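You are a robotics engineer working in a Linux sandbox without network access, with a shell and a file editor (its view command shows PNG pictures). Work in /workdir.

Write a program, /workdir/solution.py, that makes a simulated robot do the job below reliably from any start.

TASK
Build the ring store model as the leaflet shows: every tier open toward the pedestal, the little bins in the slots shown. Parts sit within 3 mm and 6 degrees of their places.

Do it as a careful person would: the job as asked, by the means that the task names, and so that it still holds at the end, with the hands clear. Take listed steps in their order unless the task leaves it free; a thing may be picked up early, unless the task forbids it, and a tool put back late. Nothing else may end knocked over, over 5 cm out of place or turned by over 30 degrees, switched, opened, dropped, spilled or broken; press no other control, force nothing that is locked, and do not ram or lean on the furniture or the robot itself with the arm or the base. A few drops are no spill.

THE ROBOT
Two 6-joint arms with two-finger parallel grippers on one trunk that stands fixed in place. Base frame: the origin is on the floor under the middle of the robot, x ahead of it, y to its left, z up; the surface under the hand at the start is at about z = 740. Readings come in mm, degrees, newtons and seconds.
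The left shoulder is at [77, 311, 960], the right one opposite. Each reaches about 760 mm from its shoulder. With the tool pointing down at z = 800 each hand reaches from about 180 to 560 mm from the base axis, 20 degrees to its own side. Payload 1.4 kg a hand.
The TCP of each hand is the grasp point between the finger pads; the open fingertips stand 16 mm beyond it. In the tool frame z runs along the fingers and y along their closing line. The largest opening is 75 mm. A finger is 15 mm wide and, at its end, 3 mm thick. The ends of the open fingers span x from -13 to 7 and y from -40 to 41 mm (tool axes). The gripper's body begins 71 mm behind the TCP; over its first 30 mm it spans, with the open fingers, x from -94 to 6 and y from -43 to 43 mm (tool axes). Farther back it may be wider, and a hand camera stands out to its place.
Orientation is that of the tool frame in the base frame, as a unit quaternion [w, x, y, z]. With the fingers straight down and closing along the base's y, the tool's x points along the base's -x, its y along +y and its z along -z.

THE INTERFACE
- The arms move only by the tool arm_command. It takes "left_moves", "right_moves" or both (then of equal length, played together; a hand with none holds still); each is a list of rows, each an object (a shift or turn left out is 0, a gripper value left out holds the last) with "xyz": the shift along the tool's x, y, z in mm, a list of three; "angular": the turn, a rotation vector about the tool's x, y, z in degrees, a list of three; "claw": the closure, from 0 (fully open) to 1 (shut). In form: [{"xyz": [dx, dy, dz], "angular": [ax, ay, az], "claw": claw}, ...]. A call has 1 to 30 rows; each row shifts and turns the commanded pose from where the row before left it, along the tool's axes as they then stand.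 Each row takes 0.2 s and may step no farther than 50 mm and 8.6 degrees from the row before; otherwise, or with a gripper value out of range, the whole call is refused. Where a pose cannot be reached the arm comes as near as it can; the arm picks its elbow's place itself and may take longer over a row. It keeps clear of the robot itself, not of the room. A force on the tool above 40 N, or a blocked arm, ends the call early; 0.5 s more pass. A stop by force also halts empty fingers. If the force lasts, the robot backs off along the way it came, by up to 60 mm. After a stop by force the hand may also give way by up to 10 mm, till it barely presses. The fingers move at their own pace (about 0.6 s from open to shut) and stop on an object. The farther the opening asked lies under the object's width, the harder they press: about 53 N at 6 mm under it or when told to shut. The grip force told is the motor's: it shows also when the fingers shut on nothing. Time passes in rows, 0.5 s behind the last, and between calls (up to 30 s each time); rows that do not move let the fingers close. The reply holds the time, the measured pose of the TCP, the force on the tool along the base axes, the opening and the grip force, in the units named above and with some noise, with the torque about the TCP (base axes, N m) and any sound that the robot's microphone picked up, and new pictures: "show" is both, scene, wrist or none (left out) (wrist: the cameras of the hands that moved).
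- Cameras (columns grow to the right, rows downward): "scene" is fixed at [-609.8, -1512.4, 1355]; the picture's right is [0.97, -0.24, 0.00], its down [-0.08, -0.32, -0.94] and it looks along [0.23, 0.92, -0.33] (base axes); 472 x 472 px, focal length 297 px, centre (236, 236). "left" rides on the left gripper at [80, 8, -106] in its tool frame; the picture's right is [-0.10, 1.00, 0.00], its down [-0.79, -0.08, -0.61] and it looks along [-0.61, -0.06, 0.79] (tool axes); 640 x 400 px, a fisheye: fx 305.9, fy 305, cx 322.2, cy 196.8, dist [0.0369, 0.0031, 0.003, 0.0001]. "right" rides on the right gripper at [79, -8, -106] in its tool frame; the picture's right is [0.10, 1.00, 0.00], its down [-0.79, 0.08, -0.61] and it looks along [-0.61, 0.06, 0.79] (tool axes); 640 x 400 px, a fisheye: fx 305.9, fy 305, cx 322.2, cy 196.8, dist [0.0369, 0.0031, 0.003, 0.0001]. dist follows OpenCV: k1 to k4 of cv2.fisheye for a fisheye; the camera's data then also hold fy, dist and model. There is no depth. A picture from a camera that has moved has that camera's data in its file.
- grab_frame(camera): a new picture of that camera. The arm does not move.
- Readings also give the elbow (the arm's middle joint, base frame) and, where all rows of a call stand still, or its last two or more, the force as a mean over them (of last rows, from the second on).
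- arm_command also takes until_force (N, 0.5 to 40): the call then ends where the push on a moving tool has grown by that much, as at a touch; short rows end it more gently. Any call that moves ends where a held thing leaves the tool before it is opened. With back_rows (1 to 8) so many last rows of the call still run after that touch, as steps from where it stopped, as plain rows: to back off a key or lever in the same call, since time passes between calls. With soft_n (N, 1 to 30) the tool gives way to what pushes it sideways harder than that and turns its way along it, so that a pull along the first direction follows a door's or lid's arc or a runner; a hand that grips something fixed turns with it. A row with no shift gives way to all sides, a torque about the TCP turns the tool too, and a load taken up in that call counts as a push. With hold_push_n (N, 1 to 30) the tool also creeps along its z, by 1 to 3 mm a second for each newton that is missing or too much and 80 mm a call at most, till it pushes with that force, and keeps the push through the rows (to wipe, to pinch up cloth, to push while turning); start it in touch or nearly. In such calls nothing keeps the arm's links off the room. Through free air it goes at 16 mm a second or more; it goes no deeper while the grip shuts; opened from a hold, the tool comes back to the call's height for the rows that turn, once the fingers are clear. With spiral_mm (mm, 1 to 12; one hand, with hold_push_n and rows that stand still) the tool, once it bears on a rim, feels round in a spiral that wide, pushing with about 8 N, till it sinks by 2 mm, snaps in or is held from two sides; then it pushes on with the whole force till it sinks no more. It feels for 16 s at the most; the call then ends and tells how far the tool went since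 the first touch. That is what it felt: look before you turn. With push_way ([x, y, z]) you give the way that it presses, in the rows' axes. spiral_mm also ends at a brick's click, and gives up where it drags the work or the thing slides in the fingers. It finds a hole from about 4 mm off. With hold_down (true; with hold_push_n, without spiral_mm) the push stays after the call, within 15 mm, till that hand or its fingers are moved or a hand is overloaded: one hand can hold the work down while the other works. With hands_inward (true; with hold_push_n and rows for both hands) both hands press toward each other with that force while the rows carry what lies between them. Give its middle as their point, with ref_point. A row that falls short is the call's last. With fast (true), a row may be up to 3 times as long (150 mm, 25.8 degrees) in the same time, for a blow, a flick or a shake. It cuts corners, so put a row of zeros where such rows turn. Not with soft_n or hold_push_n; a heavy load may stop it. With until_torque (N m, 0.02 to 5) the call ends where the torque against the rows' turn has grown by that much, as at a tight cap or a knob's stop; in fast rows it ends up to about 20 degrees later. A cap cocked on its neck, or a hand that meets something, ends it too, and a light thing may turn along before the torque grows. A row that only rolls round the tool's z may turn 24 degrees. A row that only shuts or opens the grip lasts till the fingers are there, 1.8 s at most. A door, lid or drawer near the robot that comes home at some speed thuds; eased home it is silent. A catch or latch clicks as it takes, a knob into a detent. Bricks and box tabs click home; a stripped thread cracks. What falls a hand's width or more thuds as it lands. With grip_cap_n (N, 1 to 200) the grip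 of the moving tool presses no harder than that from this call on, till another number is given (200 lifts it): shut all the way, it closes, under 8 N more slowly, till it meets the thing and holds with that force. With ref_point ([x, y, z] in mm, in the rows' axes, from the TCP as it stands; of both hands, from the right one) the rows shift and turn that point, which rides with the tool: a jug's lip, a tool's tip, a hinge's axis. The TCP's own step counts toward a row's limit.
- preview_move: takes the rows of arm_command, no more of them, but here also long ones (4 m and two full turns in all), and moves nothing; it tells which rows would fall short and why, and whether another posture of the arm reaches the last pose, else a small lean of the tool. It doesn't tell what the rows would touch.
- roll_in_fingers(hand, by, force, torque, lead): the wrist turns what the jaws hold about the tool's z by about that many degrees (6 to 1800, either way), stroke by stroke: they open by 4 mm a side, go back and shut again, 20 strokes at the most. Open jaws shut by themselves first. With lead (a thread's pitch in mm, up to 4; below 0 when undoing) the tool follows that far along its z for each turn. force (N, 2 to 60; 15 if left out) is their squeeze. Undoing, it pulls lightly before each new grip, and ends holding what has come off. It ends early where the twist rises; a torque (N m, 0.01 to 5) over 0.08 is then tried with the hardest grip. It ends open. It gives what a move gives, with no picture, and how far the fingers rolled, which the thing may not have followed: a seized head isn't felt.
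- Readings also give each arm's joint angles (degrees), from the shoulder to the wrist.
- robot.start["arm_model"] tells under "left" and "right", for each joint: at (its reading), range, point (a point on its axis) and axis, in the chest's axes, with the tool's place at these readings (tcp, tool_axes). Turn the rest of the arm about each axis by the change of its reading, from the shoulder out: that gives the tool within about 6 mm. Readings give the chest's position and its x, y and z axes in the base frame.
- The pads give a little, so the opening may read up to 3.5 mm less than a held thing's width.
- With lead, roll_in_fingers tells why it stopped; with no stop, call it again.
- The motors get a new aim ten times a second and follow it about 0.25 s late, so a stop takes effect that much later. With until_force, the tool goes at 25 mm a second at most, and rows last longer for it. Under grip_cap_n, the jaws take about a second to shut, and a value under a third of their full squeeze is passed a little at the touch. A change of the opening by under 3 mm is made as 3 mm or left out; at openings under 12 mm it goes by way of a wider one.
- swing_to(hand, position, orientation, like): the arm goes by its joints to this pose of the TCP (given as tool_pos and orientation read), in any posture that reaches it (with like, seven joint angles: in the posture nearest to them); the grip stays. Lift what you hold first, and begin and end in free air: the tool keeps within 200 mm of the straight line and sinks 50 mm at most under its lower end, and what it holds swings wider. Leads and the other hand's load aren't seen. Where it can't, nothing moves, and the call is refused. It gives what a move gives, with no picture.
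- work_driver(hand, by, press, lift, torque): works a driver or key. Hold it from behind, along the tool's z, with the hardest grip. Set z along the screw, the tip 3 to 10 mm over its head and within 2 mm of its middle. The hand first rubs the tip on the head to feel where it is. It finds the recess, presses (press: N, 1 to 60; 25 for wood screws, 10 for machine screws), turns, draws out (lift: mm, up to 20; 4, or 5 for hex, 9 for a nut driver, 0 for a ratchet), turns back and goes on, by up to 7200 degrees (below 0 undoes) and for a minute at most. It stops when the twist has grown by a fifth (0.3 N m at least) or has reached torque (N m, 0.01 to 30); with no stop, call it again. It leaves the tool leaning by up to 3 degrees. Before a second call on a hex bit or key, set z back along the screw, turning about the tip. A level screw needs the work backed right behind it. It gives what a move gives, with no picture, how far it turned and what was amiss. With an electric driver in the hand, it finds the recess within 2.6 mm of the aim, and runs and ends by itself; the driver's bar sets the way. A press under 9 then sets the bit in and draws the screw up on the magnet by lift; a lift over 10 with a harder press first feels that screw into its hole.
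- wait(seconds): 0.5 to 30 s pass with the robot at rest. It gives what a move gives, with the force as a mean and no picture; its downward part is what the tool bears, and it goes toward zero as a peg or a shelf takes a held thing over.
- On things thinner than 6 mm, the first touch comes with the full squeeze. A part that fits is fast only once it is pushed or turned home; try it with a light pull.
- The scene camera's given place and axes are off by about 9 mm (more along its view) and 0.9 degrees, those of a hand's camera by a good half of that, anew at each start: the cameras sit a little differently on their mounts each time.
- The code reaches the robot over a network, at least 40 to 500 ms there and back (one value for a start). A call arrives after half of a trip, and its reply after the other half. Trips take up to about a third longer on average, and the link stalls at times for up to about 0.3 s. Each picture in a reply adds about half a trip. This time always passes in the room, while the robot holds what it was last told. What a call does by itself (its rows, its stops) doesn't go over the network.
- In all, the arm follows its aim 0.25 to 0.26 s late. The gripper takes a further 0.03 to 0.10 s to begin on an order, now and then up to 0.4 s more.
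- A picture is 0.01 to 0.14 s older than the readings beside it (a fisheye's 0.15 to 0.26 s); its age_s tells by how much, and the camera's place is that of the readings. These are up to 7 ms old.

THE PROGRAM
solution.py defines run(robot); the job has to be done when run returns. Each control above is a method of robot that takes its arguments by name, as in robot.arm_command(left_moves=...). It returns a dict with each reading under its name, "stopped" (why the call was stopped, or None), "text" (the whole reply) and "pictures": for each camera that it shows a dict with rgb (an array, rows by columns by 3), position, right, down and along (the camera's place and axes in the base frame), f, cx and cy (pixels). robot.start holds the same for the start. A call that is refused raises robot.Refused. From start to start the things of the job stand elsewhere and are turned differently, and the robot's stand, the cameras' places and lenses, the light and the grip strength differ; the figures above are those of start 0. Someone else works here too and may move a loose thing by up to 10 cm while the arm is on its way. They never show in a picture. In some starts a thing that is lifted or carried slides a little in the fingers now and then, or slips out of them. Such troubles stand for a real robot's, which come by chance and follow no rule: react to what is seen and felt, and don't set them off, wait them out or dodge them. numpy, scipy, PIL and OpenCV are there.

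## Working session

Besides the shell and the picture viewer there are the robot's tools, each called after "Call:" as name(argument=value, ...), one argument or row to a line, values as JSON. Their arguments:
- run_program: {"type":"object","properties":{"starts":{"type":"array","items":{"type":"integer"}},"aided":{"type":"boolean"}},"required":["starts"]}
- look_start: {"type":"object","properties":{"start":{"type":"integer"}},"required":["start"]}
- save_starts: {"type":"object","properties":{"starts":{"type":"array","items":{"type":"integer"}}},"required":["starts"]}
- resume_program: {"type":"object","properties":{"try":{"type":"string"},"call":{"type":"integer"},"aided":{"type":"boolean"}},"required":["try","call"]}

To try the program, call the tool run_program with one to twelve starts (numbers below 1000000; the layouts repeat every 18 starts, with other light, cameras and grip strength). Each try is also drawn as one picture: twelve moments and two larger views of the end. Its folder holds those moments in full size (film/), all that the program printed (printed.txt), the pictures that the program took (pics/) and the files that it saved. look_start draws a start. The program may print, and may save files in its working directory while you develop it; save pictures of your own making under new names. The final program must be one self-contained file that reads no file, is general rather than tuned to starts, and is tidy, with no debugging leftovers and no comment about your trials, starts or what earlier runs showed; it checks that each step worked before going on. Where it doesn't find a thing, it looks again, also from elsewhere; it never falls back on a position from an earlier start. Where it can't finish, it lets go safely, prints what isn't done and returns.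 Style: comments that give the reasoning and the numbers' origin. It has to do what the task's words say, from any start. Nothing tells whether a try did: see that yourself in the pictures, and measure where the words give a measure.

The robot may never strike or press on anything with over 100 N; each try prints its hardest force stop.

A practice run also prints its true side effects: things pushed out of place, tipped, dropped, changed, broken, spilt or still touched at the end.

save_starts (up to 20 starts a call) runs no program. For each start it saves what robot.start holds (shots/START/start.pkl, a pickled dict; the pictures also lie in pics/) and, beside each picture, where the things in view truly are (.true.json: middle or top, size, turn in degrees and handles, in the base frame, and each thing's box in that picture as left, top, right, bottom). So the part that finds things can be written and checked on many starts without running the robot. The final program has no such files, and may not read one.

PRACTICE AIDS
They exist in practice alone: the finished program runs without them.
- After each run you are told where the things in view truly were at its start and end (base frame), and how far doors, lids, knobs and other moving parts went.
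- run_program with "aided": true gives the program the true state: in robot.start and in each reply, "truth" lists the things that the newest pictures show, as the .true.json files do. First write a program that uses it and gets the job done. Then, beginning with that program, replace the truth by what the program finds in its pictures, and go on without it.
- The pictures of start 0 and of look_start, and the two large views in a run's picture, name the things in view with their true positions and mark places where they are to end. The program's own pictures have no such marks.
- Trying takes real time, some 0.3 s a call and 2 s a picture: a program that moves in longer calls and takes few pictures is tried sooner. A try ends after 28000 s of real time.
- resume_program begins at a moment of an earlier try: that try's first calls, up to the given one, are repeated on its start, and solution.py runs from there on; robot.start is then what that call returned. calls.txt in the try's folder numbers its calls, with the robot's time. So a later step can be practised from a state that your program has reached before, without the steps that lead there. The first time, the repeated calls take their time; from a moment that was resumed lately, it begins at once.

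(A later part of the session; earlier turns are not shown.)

View /workdir/pics/a.png

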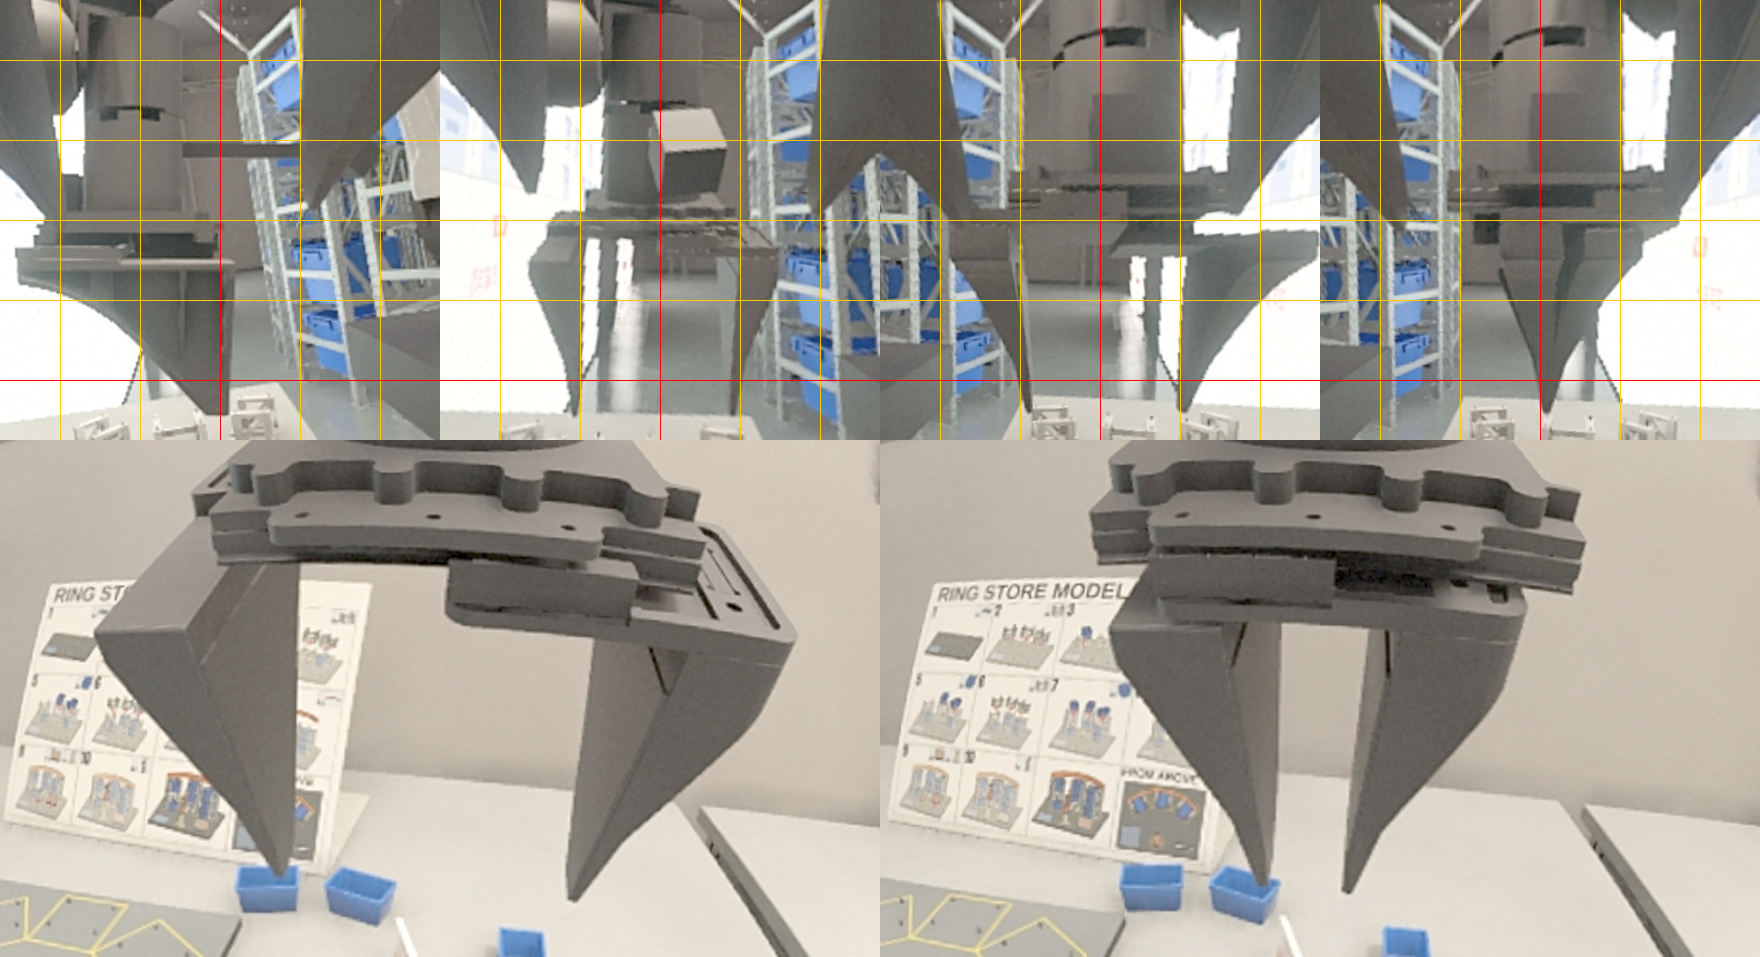

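```bash
cd /workdir; ls -la . src dev runs; cat dev/lib0.py
```

```text
.:
total 48
drwxr-xr-x  8 agent agent 4096 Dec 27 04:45 .
drwxr-xr-x 22 root  root  4096 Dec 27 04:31 ..
drwxr-xr-x  2 agent agent 4096 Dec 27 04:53 dev
drwxr-xr-x  2 agent agent 4096 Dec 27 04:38 pics
drwxr-xr-x  9 agent agent 4096 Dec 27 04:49 runs
drwxr-xr-x 20 agent agent 4096 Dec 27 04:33 shots
-rw-r--r--  1 agent agent 6772 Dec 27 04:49 solution.py
drwxr-xr-x  2 agent agent 4096 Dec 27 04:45 src
drwxr-xr-x  3 agent agent 4096 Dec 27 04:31 start0
-rw-r--r--  1 agent agent  601 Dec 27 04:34 summ.py

dev:
total 90620
drwxr-xr-x 2 agent agent     4096 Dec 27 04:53 .
drwxr-xr-x 8 agent agent     4096 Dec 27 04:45 ..
-rw-r--r-- 1 agent agent     2828 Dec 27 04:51 cal3.py
-rw-r--r-- 1 agent agent     2353 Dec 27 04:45 fitbase.py
-rw-r--r-- 1 agent agent     3708 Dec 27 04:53 fitparts.py
-rw-r--r-- 1 agent agent     3472 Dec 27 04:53 fitparts2.py
-rw-r--r-- 1 agent agent     1949 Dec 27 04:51 fittier.py
-rw-r--r-- 1 agent agent     2007 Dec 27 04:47 kinfit.py
-rw-r--r-- 1 agent agent     4560 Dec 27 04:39 lib0.py
-rw-r--r-- 1 agent agent 49411683 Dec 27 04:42 log6.pkl
-rw-r--r-- 1 agent agent 12331640 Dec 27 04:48 log7.pkl
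-rw-r--r-- 1 agent agent 30827213 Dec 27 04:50 log8.pkl
-rw-r--r-- 1 agent agent   163677 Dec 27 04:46 pnp6.pkl
-rw-r--r-- 1 agent agent     7995 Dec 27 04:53 vis0.py
-rw-r--r-- 1 agent agent      581 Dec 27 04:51 x3.pkl

runs:
total 36
drwxr-xr-x 9 agent agent 4096 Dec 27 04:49 .
drwxr-xr-x 8 agent agent 4096 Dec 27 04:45 ..
drwxr-xr-x 3 agent agent 4096 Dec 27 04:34 002_start1
drwxr-xr-x 4 agent agent 4096 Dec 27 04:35 003_start0
drwxr-xr-x 4 agent agent 4096 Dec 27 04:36 004_start0
drwxr-xr-x 4 agent agent 4096 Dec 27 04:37 005_start3
drwxr-xr-x 4 agent agent 4096 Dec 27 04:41 006_start3
drwxr-xr-x 4 agent agent 4096 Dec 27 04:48 007_start3
drwxr-xr-x 4 agent agent 4096 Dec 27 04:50 008_start3

src:
total 16
drwxr-xr-x 2 agent agent 4096 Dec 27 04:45 .
drwxr-xr-x 8 agent agent 4096 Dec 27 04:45 ..
-rw-r--r-- 1 agent agent 5975 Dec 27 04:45 10_geom.py
import numpy as np, cv2, pickle, json
from scipy.spatial.transform import Rotation as Rot
def qR(q): return Rot.from_quat([q[1],q[2],q[3],q[0]]).as_matrix()
def Rq(R):
    x,y,z,w=Rot.from_matrix(R).as_quat(); return [w,x,y,z]
DOWN=np.diag([-1.,1,-1])
def Rz(a): return Rot.from_euler('z',a,degrees=True).as_matrix()
def Ry(a): return Rot.from_euler('y',a,degrees=True).as_matrix()
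def Rx(a): return Rot.from_euler('x',a,degrees=True).as_matrix()
def tool(yaw=0,pitch=0,roll=0):
    # pitch>0: fingers lean away from the camera side (forward)
    return Rz(yaw)@Ry(-pitch)@Rx(roll)@DOWN
class Arm:
    def __init__(s,robot,h):
        s.r=robot; s.h=h; s.read(robot.start); s.cp=s.p.copy(); s.cR=s.R.copy()
    def read(s,r):
        s.last=r; s.p=np.array(r[s.h+'_tool_pos']); s.R=qR(r[s.h+'_orientation']); s.q=np.array(r[s.h+'_joint angles']); s.f=np.array(r[s.h+'_contact_force']); s.w=r[s.h+'_gripper_width']
    def rows(s,p,R,step=40,astep=8,claw=None):
        p=np.array(p,float)
        rv=Rot.from_matrix(s.cR.T@R).as_rotvec(degrees=True)
        n=max(1,int(np.ceil(max(np.linalg.norm(p-s.cp)/step,np.linalg.norm(rv)/astep))))
        out=[];Rc=s.cR.copy()
        for i in range(n):
            row={'xyz':(Rc.T@(p-s.cp)/n).tolist(),'angular':(rv/n).tolist()}
            if claw is not None: row['claw']=claw
            out.append(row); Rc=Rc@Rot.from_rotvec(rv/n,degrees=True).as_matrix()
        s.cp=p; s.cR=R
        return out
    def go(s,p,R=None,show=None,still=0,step=40,astep=8,claw=None,**kw):
        if R is None: R=s.cR
        rows=s.rows(p,R,step,astep,claw)+[{'xyz':[0,0,0]}]*still
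        while rows:
            a=dict(kw); a[s.h+'_moves']=rows[:30]; rows=rows[30:]
            if show and not rows: a['show']=show
            r=s.r.arm_command(**a); s.read(r)
        if r["stopped"]: s.cp=s.p.copy(); s.cR=s.R.copy()
        print(s.h,'go',np.round(p,1),'err',np.round(s.p-s.cp,1),'rot',np.round(Rot.from_matrix(s.R@s.cR.T).as_rotvec(degrees=True),1),'f',s.f,'q',s.q,'w',s.w,r['stopped'],'t',r['t'])
        return r
def cam_ray(c,u,v):
    x=(np.asarray(u,float)-c['cx'])/c['f']; y=(np.asarray(v,float)-c['cy'])/c['fy']
    td=np.hypot(x,y)+1e-12; t=td.copy(); k=c['dist']
    for _ in range(8): t=td/(1+k[0]*t**2+k[1]*t**4+k[2]*t**6+k[3]*t**8)
    d=np.stack([np.sin(t)*x/td,np.sin(t)*y/td,np.cos(t)],-1)
    return d@np.array([c['right'],c['down'],c['along']])
def cam_proj(c,P):
    Q=(np.asarray(P,float)-np.array(c['position']))@np.array([c['right'],c['down'],c['along']]).T
    r=np.hypot(Q[...,0],Q[...,1])+1e-12; t=np.arctan2(r,Q[...,2]); k=c['dist']
    td=t*(1+k[0]*t**2+k[1]*t**4+k[2]*t**6+k[3]*t**8)
    return np.stack([c['cx']+c['f']*td*Q[...,0]/r,c['cy']+c['fy']*td*Q[...,1]/r],-1)
def tri(obs):
    A=np.zeros((3,3));b=np.zeros(3)
    for c,u,v in obs:
        d=cam_ray(c,u,v); M=np.eye(3)-np.outer(d,d); A+=M; b+=M@np.array(c['position'])
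    return np.linalg.solve(A,b)
def load(p):
    c=json.load(open(p+'.json')); c['rgb']=cv2.imread(p+'.png')[...,::-1].copy(); return c
CAM={'left':np.array([80,8,-106.]),'right':np.array([79,-8,-106.])}
def view(A,P,yaw,pitch,dist,ang=22,roll=0,zmin=815):
    R=tool(yaw,pitch,roll); d=R@np.array([-np.sin(np.radians(ang)),0,np.cos(np.radians(ang))])
    p=np.array(P)-d*dist-R@CAM[A.h]
    while p[2]<zmin: p=p-d*2
    return A.go(p,R,still=3,show='wrist')
SIDE={'left':1,'right':-1}
QLO=np.array([-148,-88,2,-88,2,-118.]); QHI=np.array([173,118,175,88,178,118.])
FORE=np.hypot(245,60); FA=np.degrees(np.arctan2(60,245))
def fk(h,q):
    s=SIDE[h]; A=Rz(-s*q[0]); p=np.array([60,300*s,960.])+A@[20,0,0]
    A=A@Ry(q[1]); p=p+A@[0,0,264]; A=A@Ry(q[2]-90); p=p+A@[245,0,60]
    A=A@Ry(q[3]); p=p+A@[74,0,0]; A=A@Rz(s*(q[4]-90))@Rx(-s*q[5])@Ry(90)
    return p+A@[44,0,166.3],A
def ik(h,p,R):
    s=SIDE[h]; W=p-R@[44,0,166.3]-[60,300*s,960.]
    a=np.degrees(np.arctan2(W[1],W[0])); M=Rz(-a)@R@Ry(-90)
    z=M[:,0]; t=np.degrees(np.arctan2(-z[2],z[0])); b=np.degrees(np.arcsin(np.clip(z[1],-1,1)))
    N=Rz(-b)@Ry(-t)@M; c=np.degrees(np.arctan2(N[2,1],N[1,1]))
    r=np.hypot(W[0],W[1])-20-74*np.cos(np.radians(t)); hh=W[2]+74*np.sin(np.radians(t)); d=np.hypot(r,hh)
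    k=(264**2+FORE**2-d*d)/(2*264*FORE)
    if abs(k)>1: return None
    e=np.degrees(np.arccos(k)); g=np.degrees(np.arccos((264**2+d*d-FORE**2)/(2*264*d)))
    q2=90-np.degrees(np.arctan2(hh,r))-g; q4=180-e+FA
    return np.array([-s*a,q2,q4,t-q2-q4+90,90+s*b,-s*c])
def ok(h,p,R,m=4):
    q=ik(h,np.array(p,float),R)
    return q is not None and (q>QLO+m).all() and (q<QHI-m).all() and q[2]>FA+20
```

```bash
cd /workdir; cat src/10_geom.py; cat dev/vis0.py
```

```text
import cv2
import numpy as np
from scipy.spatial import ConvexHull
from scipy.spatial.transform import Rotation

# ---------------------------------------------------------------------------
# Poses (4 x 4 matrices; mm and degrees throughout)
# ---------------------------------------------------------------------------

RAD = np.pi / 180


def rot(axis, angle):
    """Pose that turns about the x, y or z axis (0, 1, 2)."""
    c, s = np.cos(angle * RAD), np.sin(angle * RAD)
    i, j = (axis + 1) % 3, (axis + 2) % 3
    T = np.eye(4)
    T[i, i], T[i, j], T[j, i], T[j, j] = c, -s, s, c
    return T


def shift(x, y, z):
    T = np.eye(4)
    T[:3, 3] = x, y, z
    return T


def upright(x, y, z, yaw):
    return shift(x, y, z) @ rot(2, yaw)


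def from_vector(v):
    """Pose from a shift (first three) and a rotation vector (last three)."""
    T = shift(*v[:3])
    T[:3, :3] = cv2.Rodrigues(np.asarray(v[3:], float) * RAD)[0]
    return T


def to_vector(T):
    return np.r_[T[:3, 3], Rotation.from_matrix(T[:3, :3]).as_rotvec(degrees=True)]


def inverse(T):
    out = np.eye(4)
    out[:3, :3] = T[:3, :3].T
    out[:3, 3] = -T[:3, :3].T @ T[:3, 3]
    return out


def apply(T, points):
    return np.asarray(points) @ T[:3, :3].T + T[:3, 3]


def yaw_of(T):
    return np.arctan2(T[1, 0] - T[0, 1], T[0, 0] + T[1, 1]) / RAD


def tilt_of(T):
    return np.arccos(np.clip(T[2, 2], -1, 1)) / RAD


def wrap(angle, period=360):
    return (angle + period / 2) % period - period / 2


def unit(v):
    return v / (np.linalg.norm(v, axis=-1, keepdims=True) + 1e-12)


# ---------------------------------------------------------------------------
# Shapes: unions of convex solids, each given by its corners
# ---------------------------------------------------------------------------

def box(x0, x1, y0, y1, z0, z1):
    return np.array([[x, y, z] for x in (x0, x1) for y in (y0, y1) for z in (z0, z1)], float)


def ring(radius, z, x=0.0, y=0.0, sides=16):
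    a = (np.arange(sides) + 0.5) * 2 * np.pi / sides
    return np.stack([x + radius * np.cos(a), y + radius * np.sin(a), np.full(sides, float(z))], 1)


def cylinder(radius, z0, z1, x=0.0, y=0.0, sides=16):
    return np.vstack([ring(radius, z0, x, y, sides), ring(radius, z1, x, y, sides)])


STEP, ROUND, YELLOW = 0, 1, 2


class Shape:
    """Convex solids, with points sampled along the edges that a picture can show.

    An edge is a STEP in brightness, a ROUND side that shows only as an outline,
    or the middle of a printed YELLOW line. `prints` are (kind, from, to, normal)
    of lines drawn on a face.
    """

    def __init__(self, solids, prints=(), spacing=2.0):
        self.solids = solids
        self.corners = np.vstack(solids)
        self.low, self.high = self.corners.min(0), self.corners.max(0)
        self.centre = (self.low + self.high) / 2
        self.radius = np.linalg.norm(self.corners - self.centre, axis=1).max()
        planes, edges = [], []
        for corners in solids:
            hull = ConvexHull(corners)
            planes.append(np.unique(hull.equations.round(4), axis=0))
            normals = hull.equations[:, :3]
            for i, others in enumerate(hull.neighbors):
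                for k, j in enumerate(others):
                    bend = normals[i] @ normals[j]
                    if i < j and bend < 0.999:
                        a, b = corners[np.delete(hull.simplices[i], k)]
                        edges.append((ROUND if bend > 0.68 else STEP, a, b, normals[i], normals[j]))
        self.planes = np.vstack(planes)
        self.first_plane = np.cumsum([0] + [len(p) for p in planes[:-1]])
        edges += [(kind, np.array(a, float), np.array(b, float), n, n) for kind, a, b, n in prints]
        rows = []
        for kind, a, b, n1, n2 in edges:
            count = max(1, int(round(np.linalg.norm(b - a) / spacing)))
            for t in (np.arange(count) + 0.5) / count:
                rows.append(np.r_[a + t * (b - a), unit(b - a), n1, n2, kind])
        rows = np.array(rows)
        p, n1, n2 = rows[:, :3], rows[:, 6:9], rows[:, 9:12]
        # Where another solid continues a face, the edge between them does not show.
        bend = np.sum(n1 * n2, 1, keepdims=True)
        over1 = self.depth(p + 0.05 * n1 - 0.2 * unit(n2 - bend * n1)) < 0
        over2 = self.depth(p + 0.05 * n2 - 0.2 * unit(n1 - bend * n2)) < 0
        beyond = self.depth(p + 0.1 * (n1 + n2)) < 0
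        crease = beyond & (over1 != over2)
        keep = crease | ~(over1 | over2 | beyond)
        n1[crease & over1] = n2[crease & over1]
        n2[crease & over2] = n1[crease & over2]
        self.points, self.tangents = p[keep], rows[keep, 3:6]
        self.normals1, self.normals2 = n1[keep], n2[keep]
        self.kinds = rows[keep, 12].astype(int)

    def depth(self, points):
        """How far points lie outside the shape (a lower bound); below 0 inside."""
        heights = points @ self.planes[:, :3].T + self.planes[:, 3]
        return np.maximum.reduceat(heights, self.first_plane, axis=1).min(1)

    def hides(self, eye, points, margin=0.0):
        """Which points lie behind the shape (grown by margin) as seen from eye."""
        rays = points - eye
        along = np.clip(rays @ (self.centre - eye) / np.sum(rays * rays, 1), 0, 1)
        near = np.linalg.norm(eye + along[:, None] * rays - self.centre, axis=1) < self.radius + margin
        hidden = np.zeros(len(points), bool)
        if near.any():
            slope = (rays[near] @ self.planes[:, :3].T).astype(np.float32)
            height = (self.planes[:, :3] @ eye + self.planes[:, 3] - margin).astype(np.float32)
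            slope[slope == 0] = 1e-9
            t = -height / slope
            enter = np.maximum.reduceat(np.where(slope < 0, t, 0), self.first_plane, axis=1)
            leave = np.minimum.reduceat(np.where(slope > 0, t, 1), self.first_plane, axis=1)
            hidden[near] = (np.maximum(enter, 0) < np.minimum(leave, 1)).any(1)
        return hidden
import sys,pickle,json,glob
exec(open('/workdir/src/10_geom.py').read())
np.set_printoptions(precision=2,suppress=True,linewidth=170)
class Pic:
    def __init__(s,d):
        s.rgb=np.asarray(d['rgb']); s.f=np.array([d['f'],d['fy']]); s.c=np.array([d['cx'],d['cy']]); s.k=np.array(d['dist'])
        U,_,V=np.linalg.svd(np.array([d['right'],d['down'],d['along']]).T)
        s.read=np.eye(4); s.read[:3,:3]=U@V; s.read[:3,3]=d['position']; s.pose=s.read.copy()
        s.img=cv2.GaussianBlur(s.rgb.astype(np.float32),(0,0),0.6)
    def proj_cam(s,Q):
        r=np.hypot(Q[...,0],Q[...,1])+1e-9; t=np.arctan2(r,Q[...,2]); t2=t*t; k=s.k
        td=t*(1+t2*(k[0]+t2*(k[1]+t2*(k[2]+t2*k[3]))))
        return s.c+s.f*Q[...,:2]*(td/r)[...,None]
    def project(s,P): return s.proj_cam(apply(inverse(s.pose),P))
    def rays(s,uv):
        xy=(np.asarray(uv,float)-s.c)/s.f; td=np.linalg.norm(xy,axis=-1)+1e-9; t=td; k=s.k
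        for _ in range(8): t2=t*t; t=td/(1+t2*(k[0]+t2*(k[1]+t2*(k[2]+t2*k[3]))))
        return np.concatenate([xy*(np.sin(t)/td)[...,None],np.cos(t)[...,None]],-1)@s.pose[:3,:3].T
    def onz(s,uv,z):
        d=s.rays(uv); e=s.pose[:3,3]; return e+d*((z-e[2])/d[...,2])[...,None]
def loadpic(p):
    c=json.load(open(p+'.json')); c['rgb']=cv2.imread(p+'.png')[...,::-1].copy(); return Pic(c)
def visible(pic,shape,T,others=(),mask=None):
    eye=apply(inverse(T),pic.pose[:3,3]); v=unit(eye-shape.points)
    f1=np.sum(v*shape.normals1,1); f2=np.sum(v*shape.normals2,1)
    m=np.where(shape.kinds==ROUND,f1*f2<0,np.maximum(f1,f2)>0.03)
    uv=pic.project(apply(T,shape.points))
    m&=(uv[:,0]>4)&(uv[:,0]<635)&(uv[:,1]>4)&(uv[:,1]<395)&(np.linalg.norm(uv-pic.c,axis=1)<335)
    i=np.flatnonzero(m)
    if mask is not None: i=i[~mask[uv[i,1].astype(int),uv[i,0].astype(int)]]
    p=shape.points[i]+0.15*(shape.normals1[i]+shape.normals2[i])
    keep=~shape.hides(eye,p); i=i[keep]; p=apply(T,p[keep])
    for sh,To in others:
        Ti=inverse(To); keep=~sh.hides(apply(Ti,pic.pose[:3,3]),apply(Ti,p),0.5); i=i[keep]; p=p[keep]
    return i
def peaks(pic,P,Tn,kinds,reach):
    uv=pic.project(P); t=unit(pic.project(P+0.2*Tn)-uv); n=np.stack([-t[:,1],t[:,0]],1)
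    s=np.arange(-reach-2.5,reach+2.6,0.5)
    g=(uv[:,None]+s[None,:,None]*n[:,None]).astype(np.float32); prof=0
    for a in (-1.5,0,1.5):
        h=g+(a*t[:,None]).astype(np.float32); prof=prof+cv2.remap(pic.img,h[...,0],h[...,1],cv2.INTER_LINEAR,borderMode=cv2.BORDER_REPLICATE)/3
    d=(prof[:,5:-3]-prof[:,3:-5]); resp=np.sqrt((d*d).mean(2))
    y=prof@np.float32([.6,.6,-1.2])+prof.mean(2)*0.3; rid=np.maximum(y[:,3:-5]+y[:,4:-4]+y[:,5:-3]-1.5*(y[:,:-8]+y[:,8:]),0)/3
    resp=np.where((kinds==YELLOW)[:,None],rid,resp); s=s[4:-4]
    a,b,c=resp[:,:-2],resp[:,1:-1],resp[:,2:]
    pk=(b>a)&(b>=c); off=s[1:-1]+np.where(pk,0.25*(a-c)/np.minimum(a-2*b+c,-1e-6),0)
    return uv,n,off,np.where(pk,b,0)
def em(r,st,sigma,floor=2.5):
    q=st**2/(st**2+floor**2)*np.sqrt(st/(st.max(1,keepdims=True)+1e-6)); w=q*np.exp(-0.5*(r/sigma)**2); tot=w.sum(1)
    return (w*r).sum(1)/(tot+1e-9),tot/(tot+0.15)
def jac(pic,P,n,pivot):
    uv=pic.project(P); G=np.stack([np.sum((pic.project(P+0.05*e)-uv)*n,1)/0.05 for e in np.eye(3)],1)
    return np.hstack([G,np.cross(P-pivot,G)*RAD])
def track(pic,shape,T,others=(),reaches=(8,4,2),prior=(20,20,20,5,5,5),mask=None,sel=None):
    T0=T.copy(); W=np.diag(1/np.array(prior,float)**2); x=np.zeros(6); piv=apply(T0,shape.centre)
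    for reach in reaches:
        i=visible(pic,shape,T,others,mask)
        if sel is not None: i=i[sel[i]]
        if len(i)<10: return T,0,0
        P=apply(T,shape.points[i]); uv,n,off,st=peaks(pic,P,shape.tangents[i]@T[:3,:3].T,shape.kinds[i],reach)
        J=jac(pic,P,n,piv+x[:3]); d=np.zeros(6)
        for sg in np.geomspace(reach/2,max(reach/5,0.5),8):
            r,w=em(off-(J@d)[:,None],st,sg); H=(J.T*w)@J/(4*sg*sg)
            d+=np.linalg.solve(H+W,(J.T*w)@r/(4*sg*sg)-W@(x+d))
        x+=d; T=shift(*piv)@from_vector(x)@shift(*-piv)@T0
    return T,w.mean(),np.sqrt((w*r*r).sum()/w.sum())
def overlay(pic,items,others=(),k=3,crop=None,mask=None,size=None):
    pts=[pic.project(apply(T,sh.points[visible(pic,sh,T,others,mask)])) for sh,T in items]
    if crop is None: crop=(0,0,640,400)
    if crop=='auto':
        sh,T=items[0]; a=pic.project(apply(T,sh.corners)); c=(a.min(0)+a.max(0))/2; h=int((a.max(0)-a.min(0)).max()/2+8); crop=(int(c[0])-h,int(c[1])-h,int(c[0])+h,int(c[1])+h)
    if size: k=size/(crop[2]-crop[0])
    w,h=int(round((crop[2]-crop[0])*k)),int(round((crop[3]-crop[1])*k))
    M=np.array([[-k,0,k*crop[2]],[0,-k,k*crop[3]]],float)
    im=cv2.warpAffine(pic.rgb[...,::-1],M,(w,h),flags=cv2.INTER_CUBIC)
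    im=np.clip(im*(235/max(np.percentile(im,99.5),1)),0,255).astype(np.uint8)
    for j,a in enumerate(pts):
        for p in a@M[:,:2].T+M[:,2]: cv2.circle(im,(int(p[0]*16),int(p[1]*16)),10,[(0,0,255),(0,255,0),(255,0,255),(0,255,255)][j%4],-1,cv2.LINE_AA,4)
    return im
def mosaic(ims,cols,name='a'):
    ims=list(ims)
    while len(ims)%cols: ims.append(np.zeros_like(ims[0]))
    cv2.imwrite(f'/workdir/pics/{name}.png',np.vstack([np.hstack(ims[i:i+cols]) for i in range(0,len(ims),cols)]))
def bundle(build,par,free,obs,iters=3,reach=2,sg=0.7,lens=False,prior=3.0):
    """obs: list of dict(pic,T,mask,others); refines named parameters and each T"""
    from scipy.spatial import cKDTree
    for it in range(iters):
        sh=build(par); D=[]
        for k in free:
            p2=dict(par); p2[k]+=0.02; s2=build(p2)
            _,j=cKDTree(np.hstack([s2.points,s2.normals1+s2.normals2])).query(np.hstack([sh.points,sh.normals1+sh.normals2]))
            d=(s2.points[j]-sh.points); d-=sh.tangents*np.sum(d*sh.tangents,1,keepdims=True); d/=0.02; d[np.linalg.norm(d,axis=1)>8]=0; D.append(d)
        D=np.array(D); m=len(free)+3*lens; H=np.eye(m)/prior**2; g=np.zeros(m); back=[]; rs=[]
        for o in obs:
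            pic=o['pic']; o['T'],o['q'],o['rms']=track(pic,sh,o['T'],o.get('others',()),(reach,2),mask=o.get('mask')); T=o['T']
            i=visible(pic,sh,T,o.get('others',()),o.get('mask')); P=apply(T,sh.points[i])
            uv,n,off,st=peaks(pic,P,sh.tangents[i]@T[:3,:3].T,sh.kinds[i],reach); r,w=em(off,st,sg)
            J=jac(pic,P,n,apply(T,sh.centre)); K=np.einsum('knj,nj->nk',D[:,i]@T[:3,:3].T,J[:,:3])
            if lens: K=np.hstack([K,np.sum((uv-pic.c)*n,1,keepdims=True)/305,n])
            K=K-J@np.linalg.solve((J.T*w)@J+1e-3*np.eye(6),(J.T*w)@K); H+=(K.T*w)@K; g+=(K.T*w)@r
        d=np.linalg.solve(H,g); sd=np.sqrt(np.diag(np.linalg.inv(H)))
        for k,v in zip(free,d): par[k]+=v
        if lens:
            for o in obs: o['pic'].f=o['pic'].f*(1+d[-3]/305); o['pic'].c=o['pic'].c+d[-2:]
    print(' '.join(f'{k}={par[k]:.2f}({s:.2f},{v:+.2f})' for k,s,v in zip(free,sd,d)),'q %.2f rms %.2f'%(np.mean([o['q'] for o in obs]),np.mean([o['rms'] for o in obs])), (obs[0]['pic'].f,obs[0]['pic'].c) if lens else '')
    return par
def dark_mask(pics):
    a=np.max([p.rgb.mean(2)/np.percentile(p.rgb.mean(2),75) for p in pics],0); m=(a<0.62).astype(np.uint8); m[:150]=0
    return cv2.dilate(cv2.morphologyEx(m,cv2.MORPH_CLOSE,np.ones((9,9),np.uint8)),np.ones((9,9),np.uint8))>0
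def search(pic,shape,T,others=(),mask=None,span=(6,6,0,8),steps=(1,1,1,2)):
    i=visible(pic,shape,T,others,mask)[::2]
    if len(i)<10: return T,0
    piv=apply(T,shape.centre); P=apply(T,shape.points[i]); reach=20
    uv,n,off,st=peaks(pic,P,shape.tangents[i]@T[:3,:3].T,shape.kinds[i],reach); J=jac(pic,P,n,piv)
    q=(st**2/(st**2+2.5**2)).astype(np.float32); tab=cv2.GaussianBlur(q,(0,0),2.4,sigmaY=0.01)*6; tab=np.minimum(tab,1); tab-=tab.mean(1,keepdims=True)*0.5
    G=np.stack(np.meshgrid(*[np.arange(-a,a+.01,b) for a,b in zip(span,steps)],indexing='ij'),-1).reshape(-1,4)
    k=np.clip(np.rint((G@J[:,[0,1,2,5]].T+reach)*2).astype(int),0,tab.shape[1]-1)
    sc=tab[np.arange(len(i)),k].mean(1); g=G[sc.argmax()]
    return shift(*piv)@upright(*g)@shift(*-piv)@T,sc.max()
```

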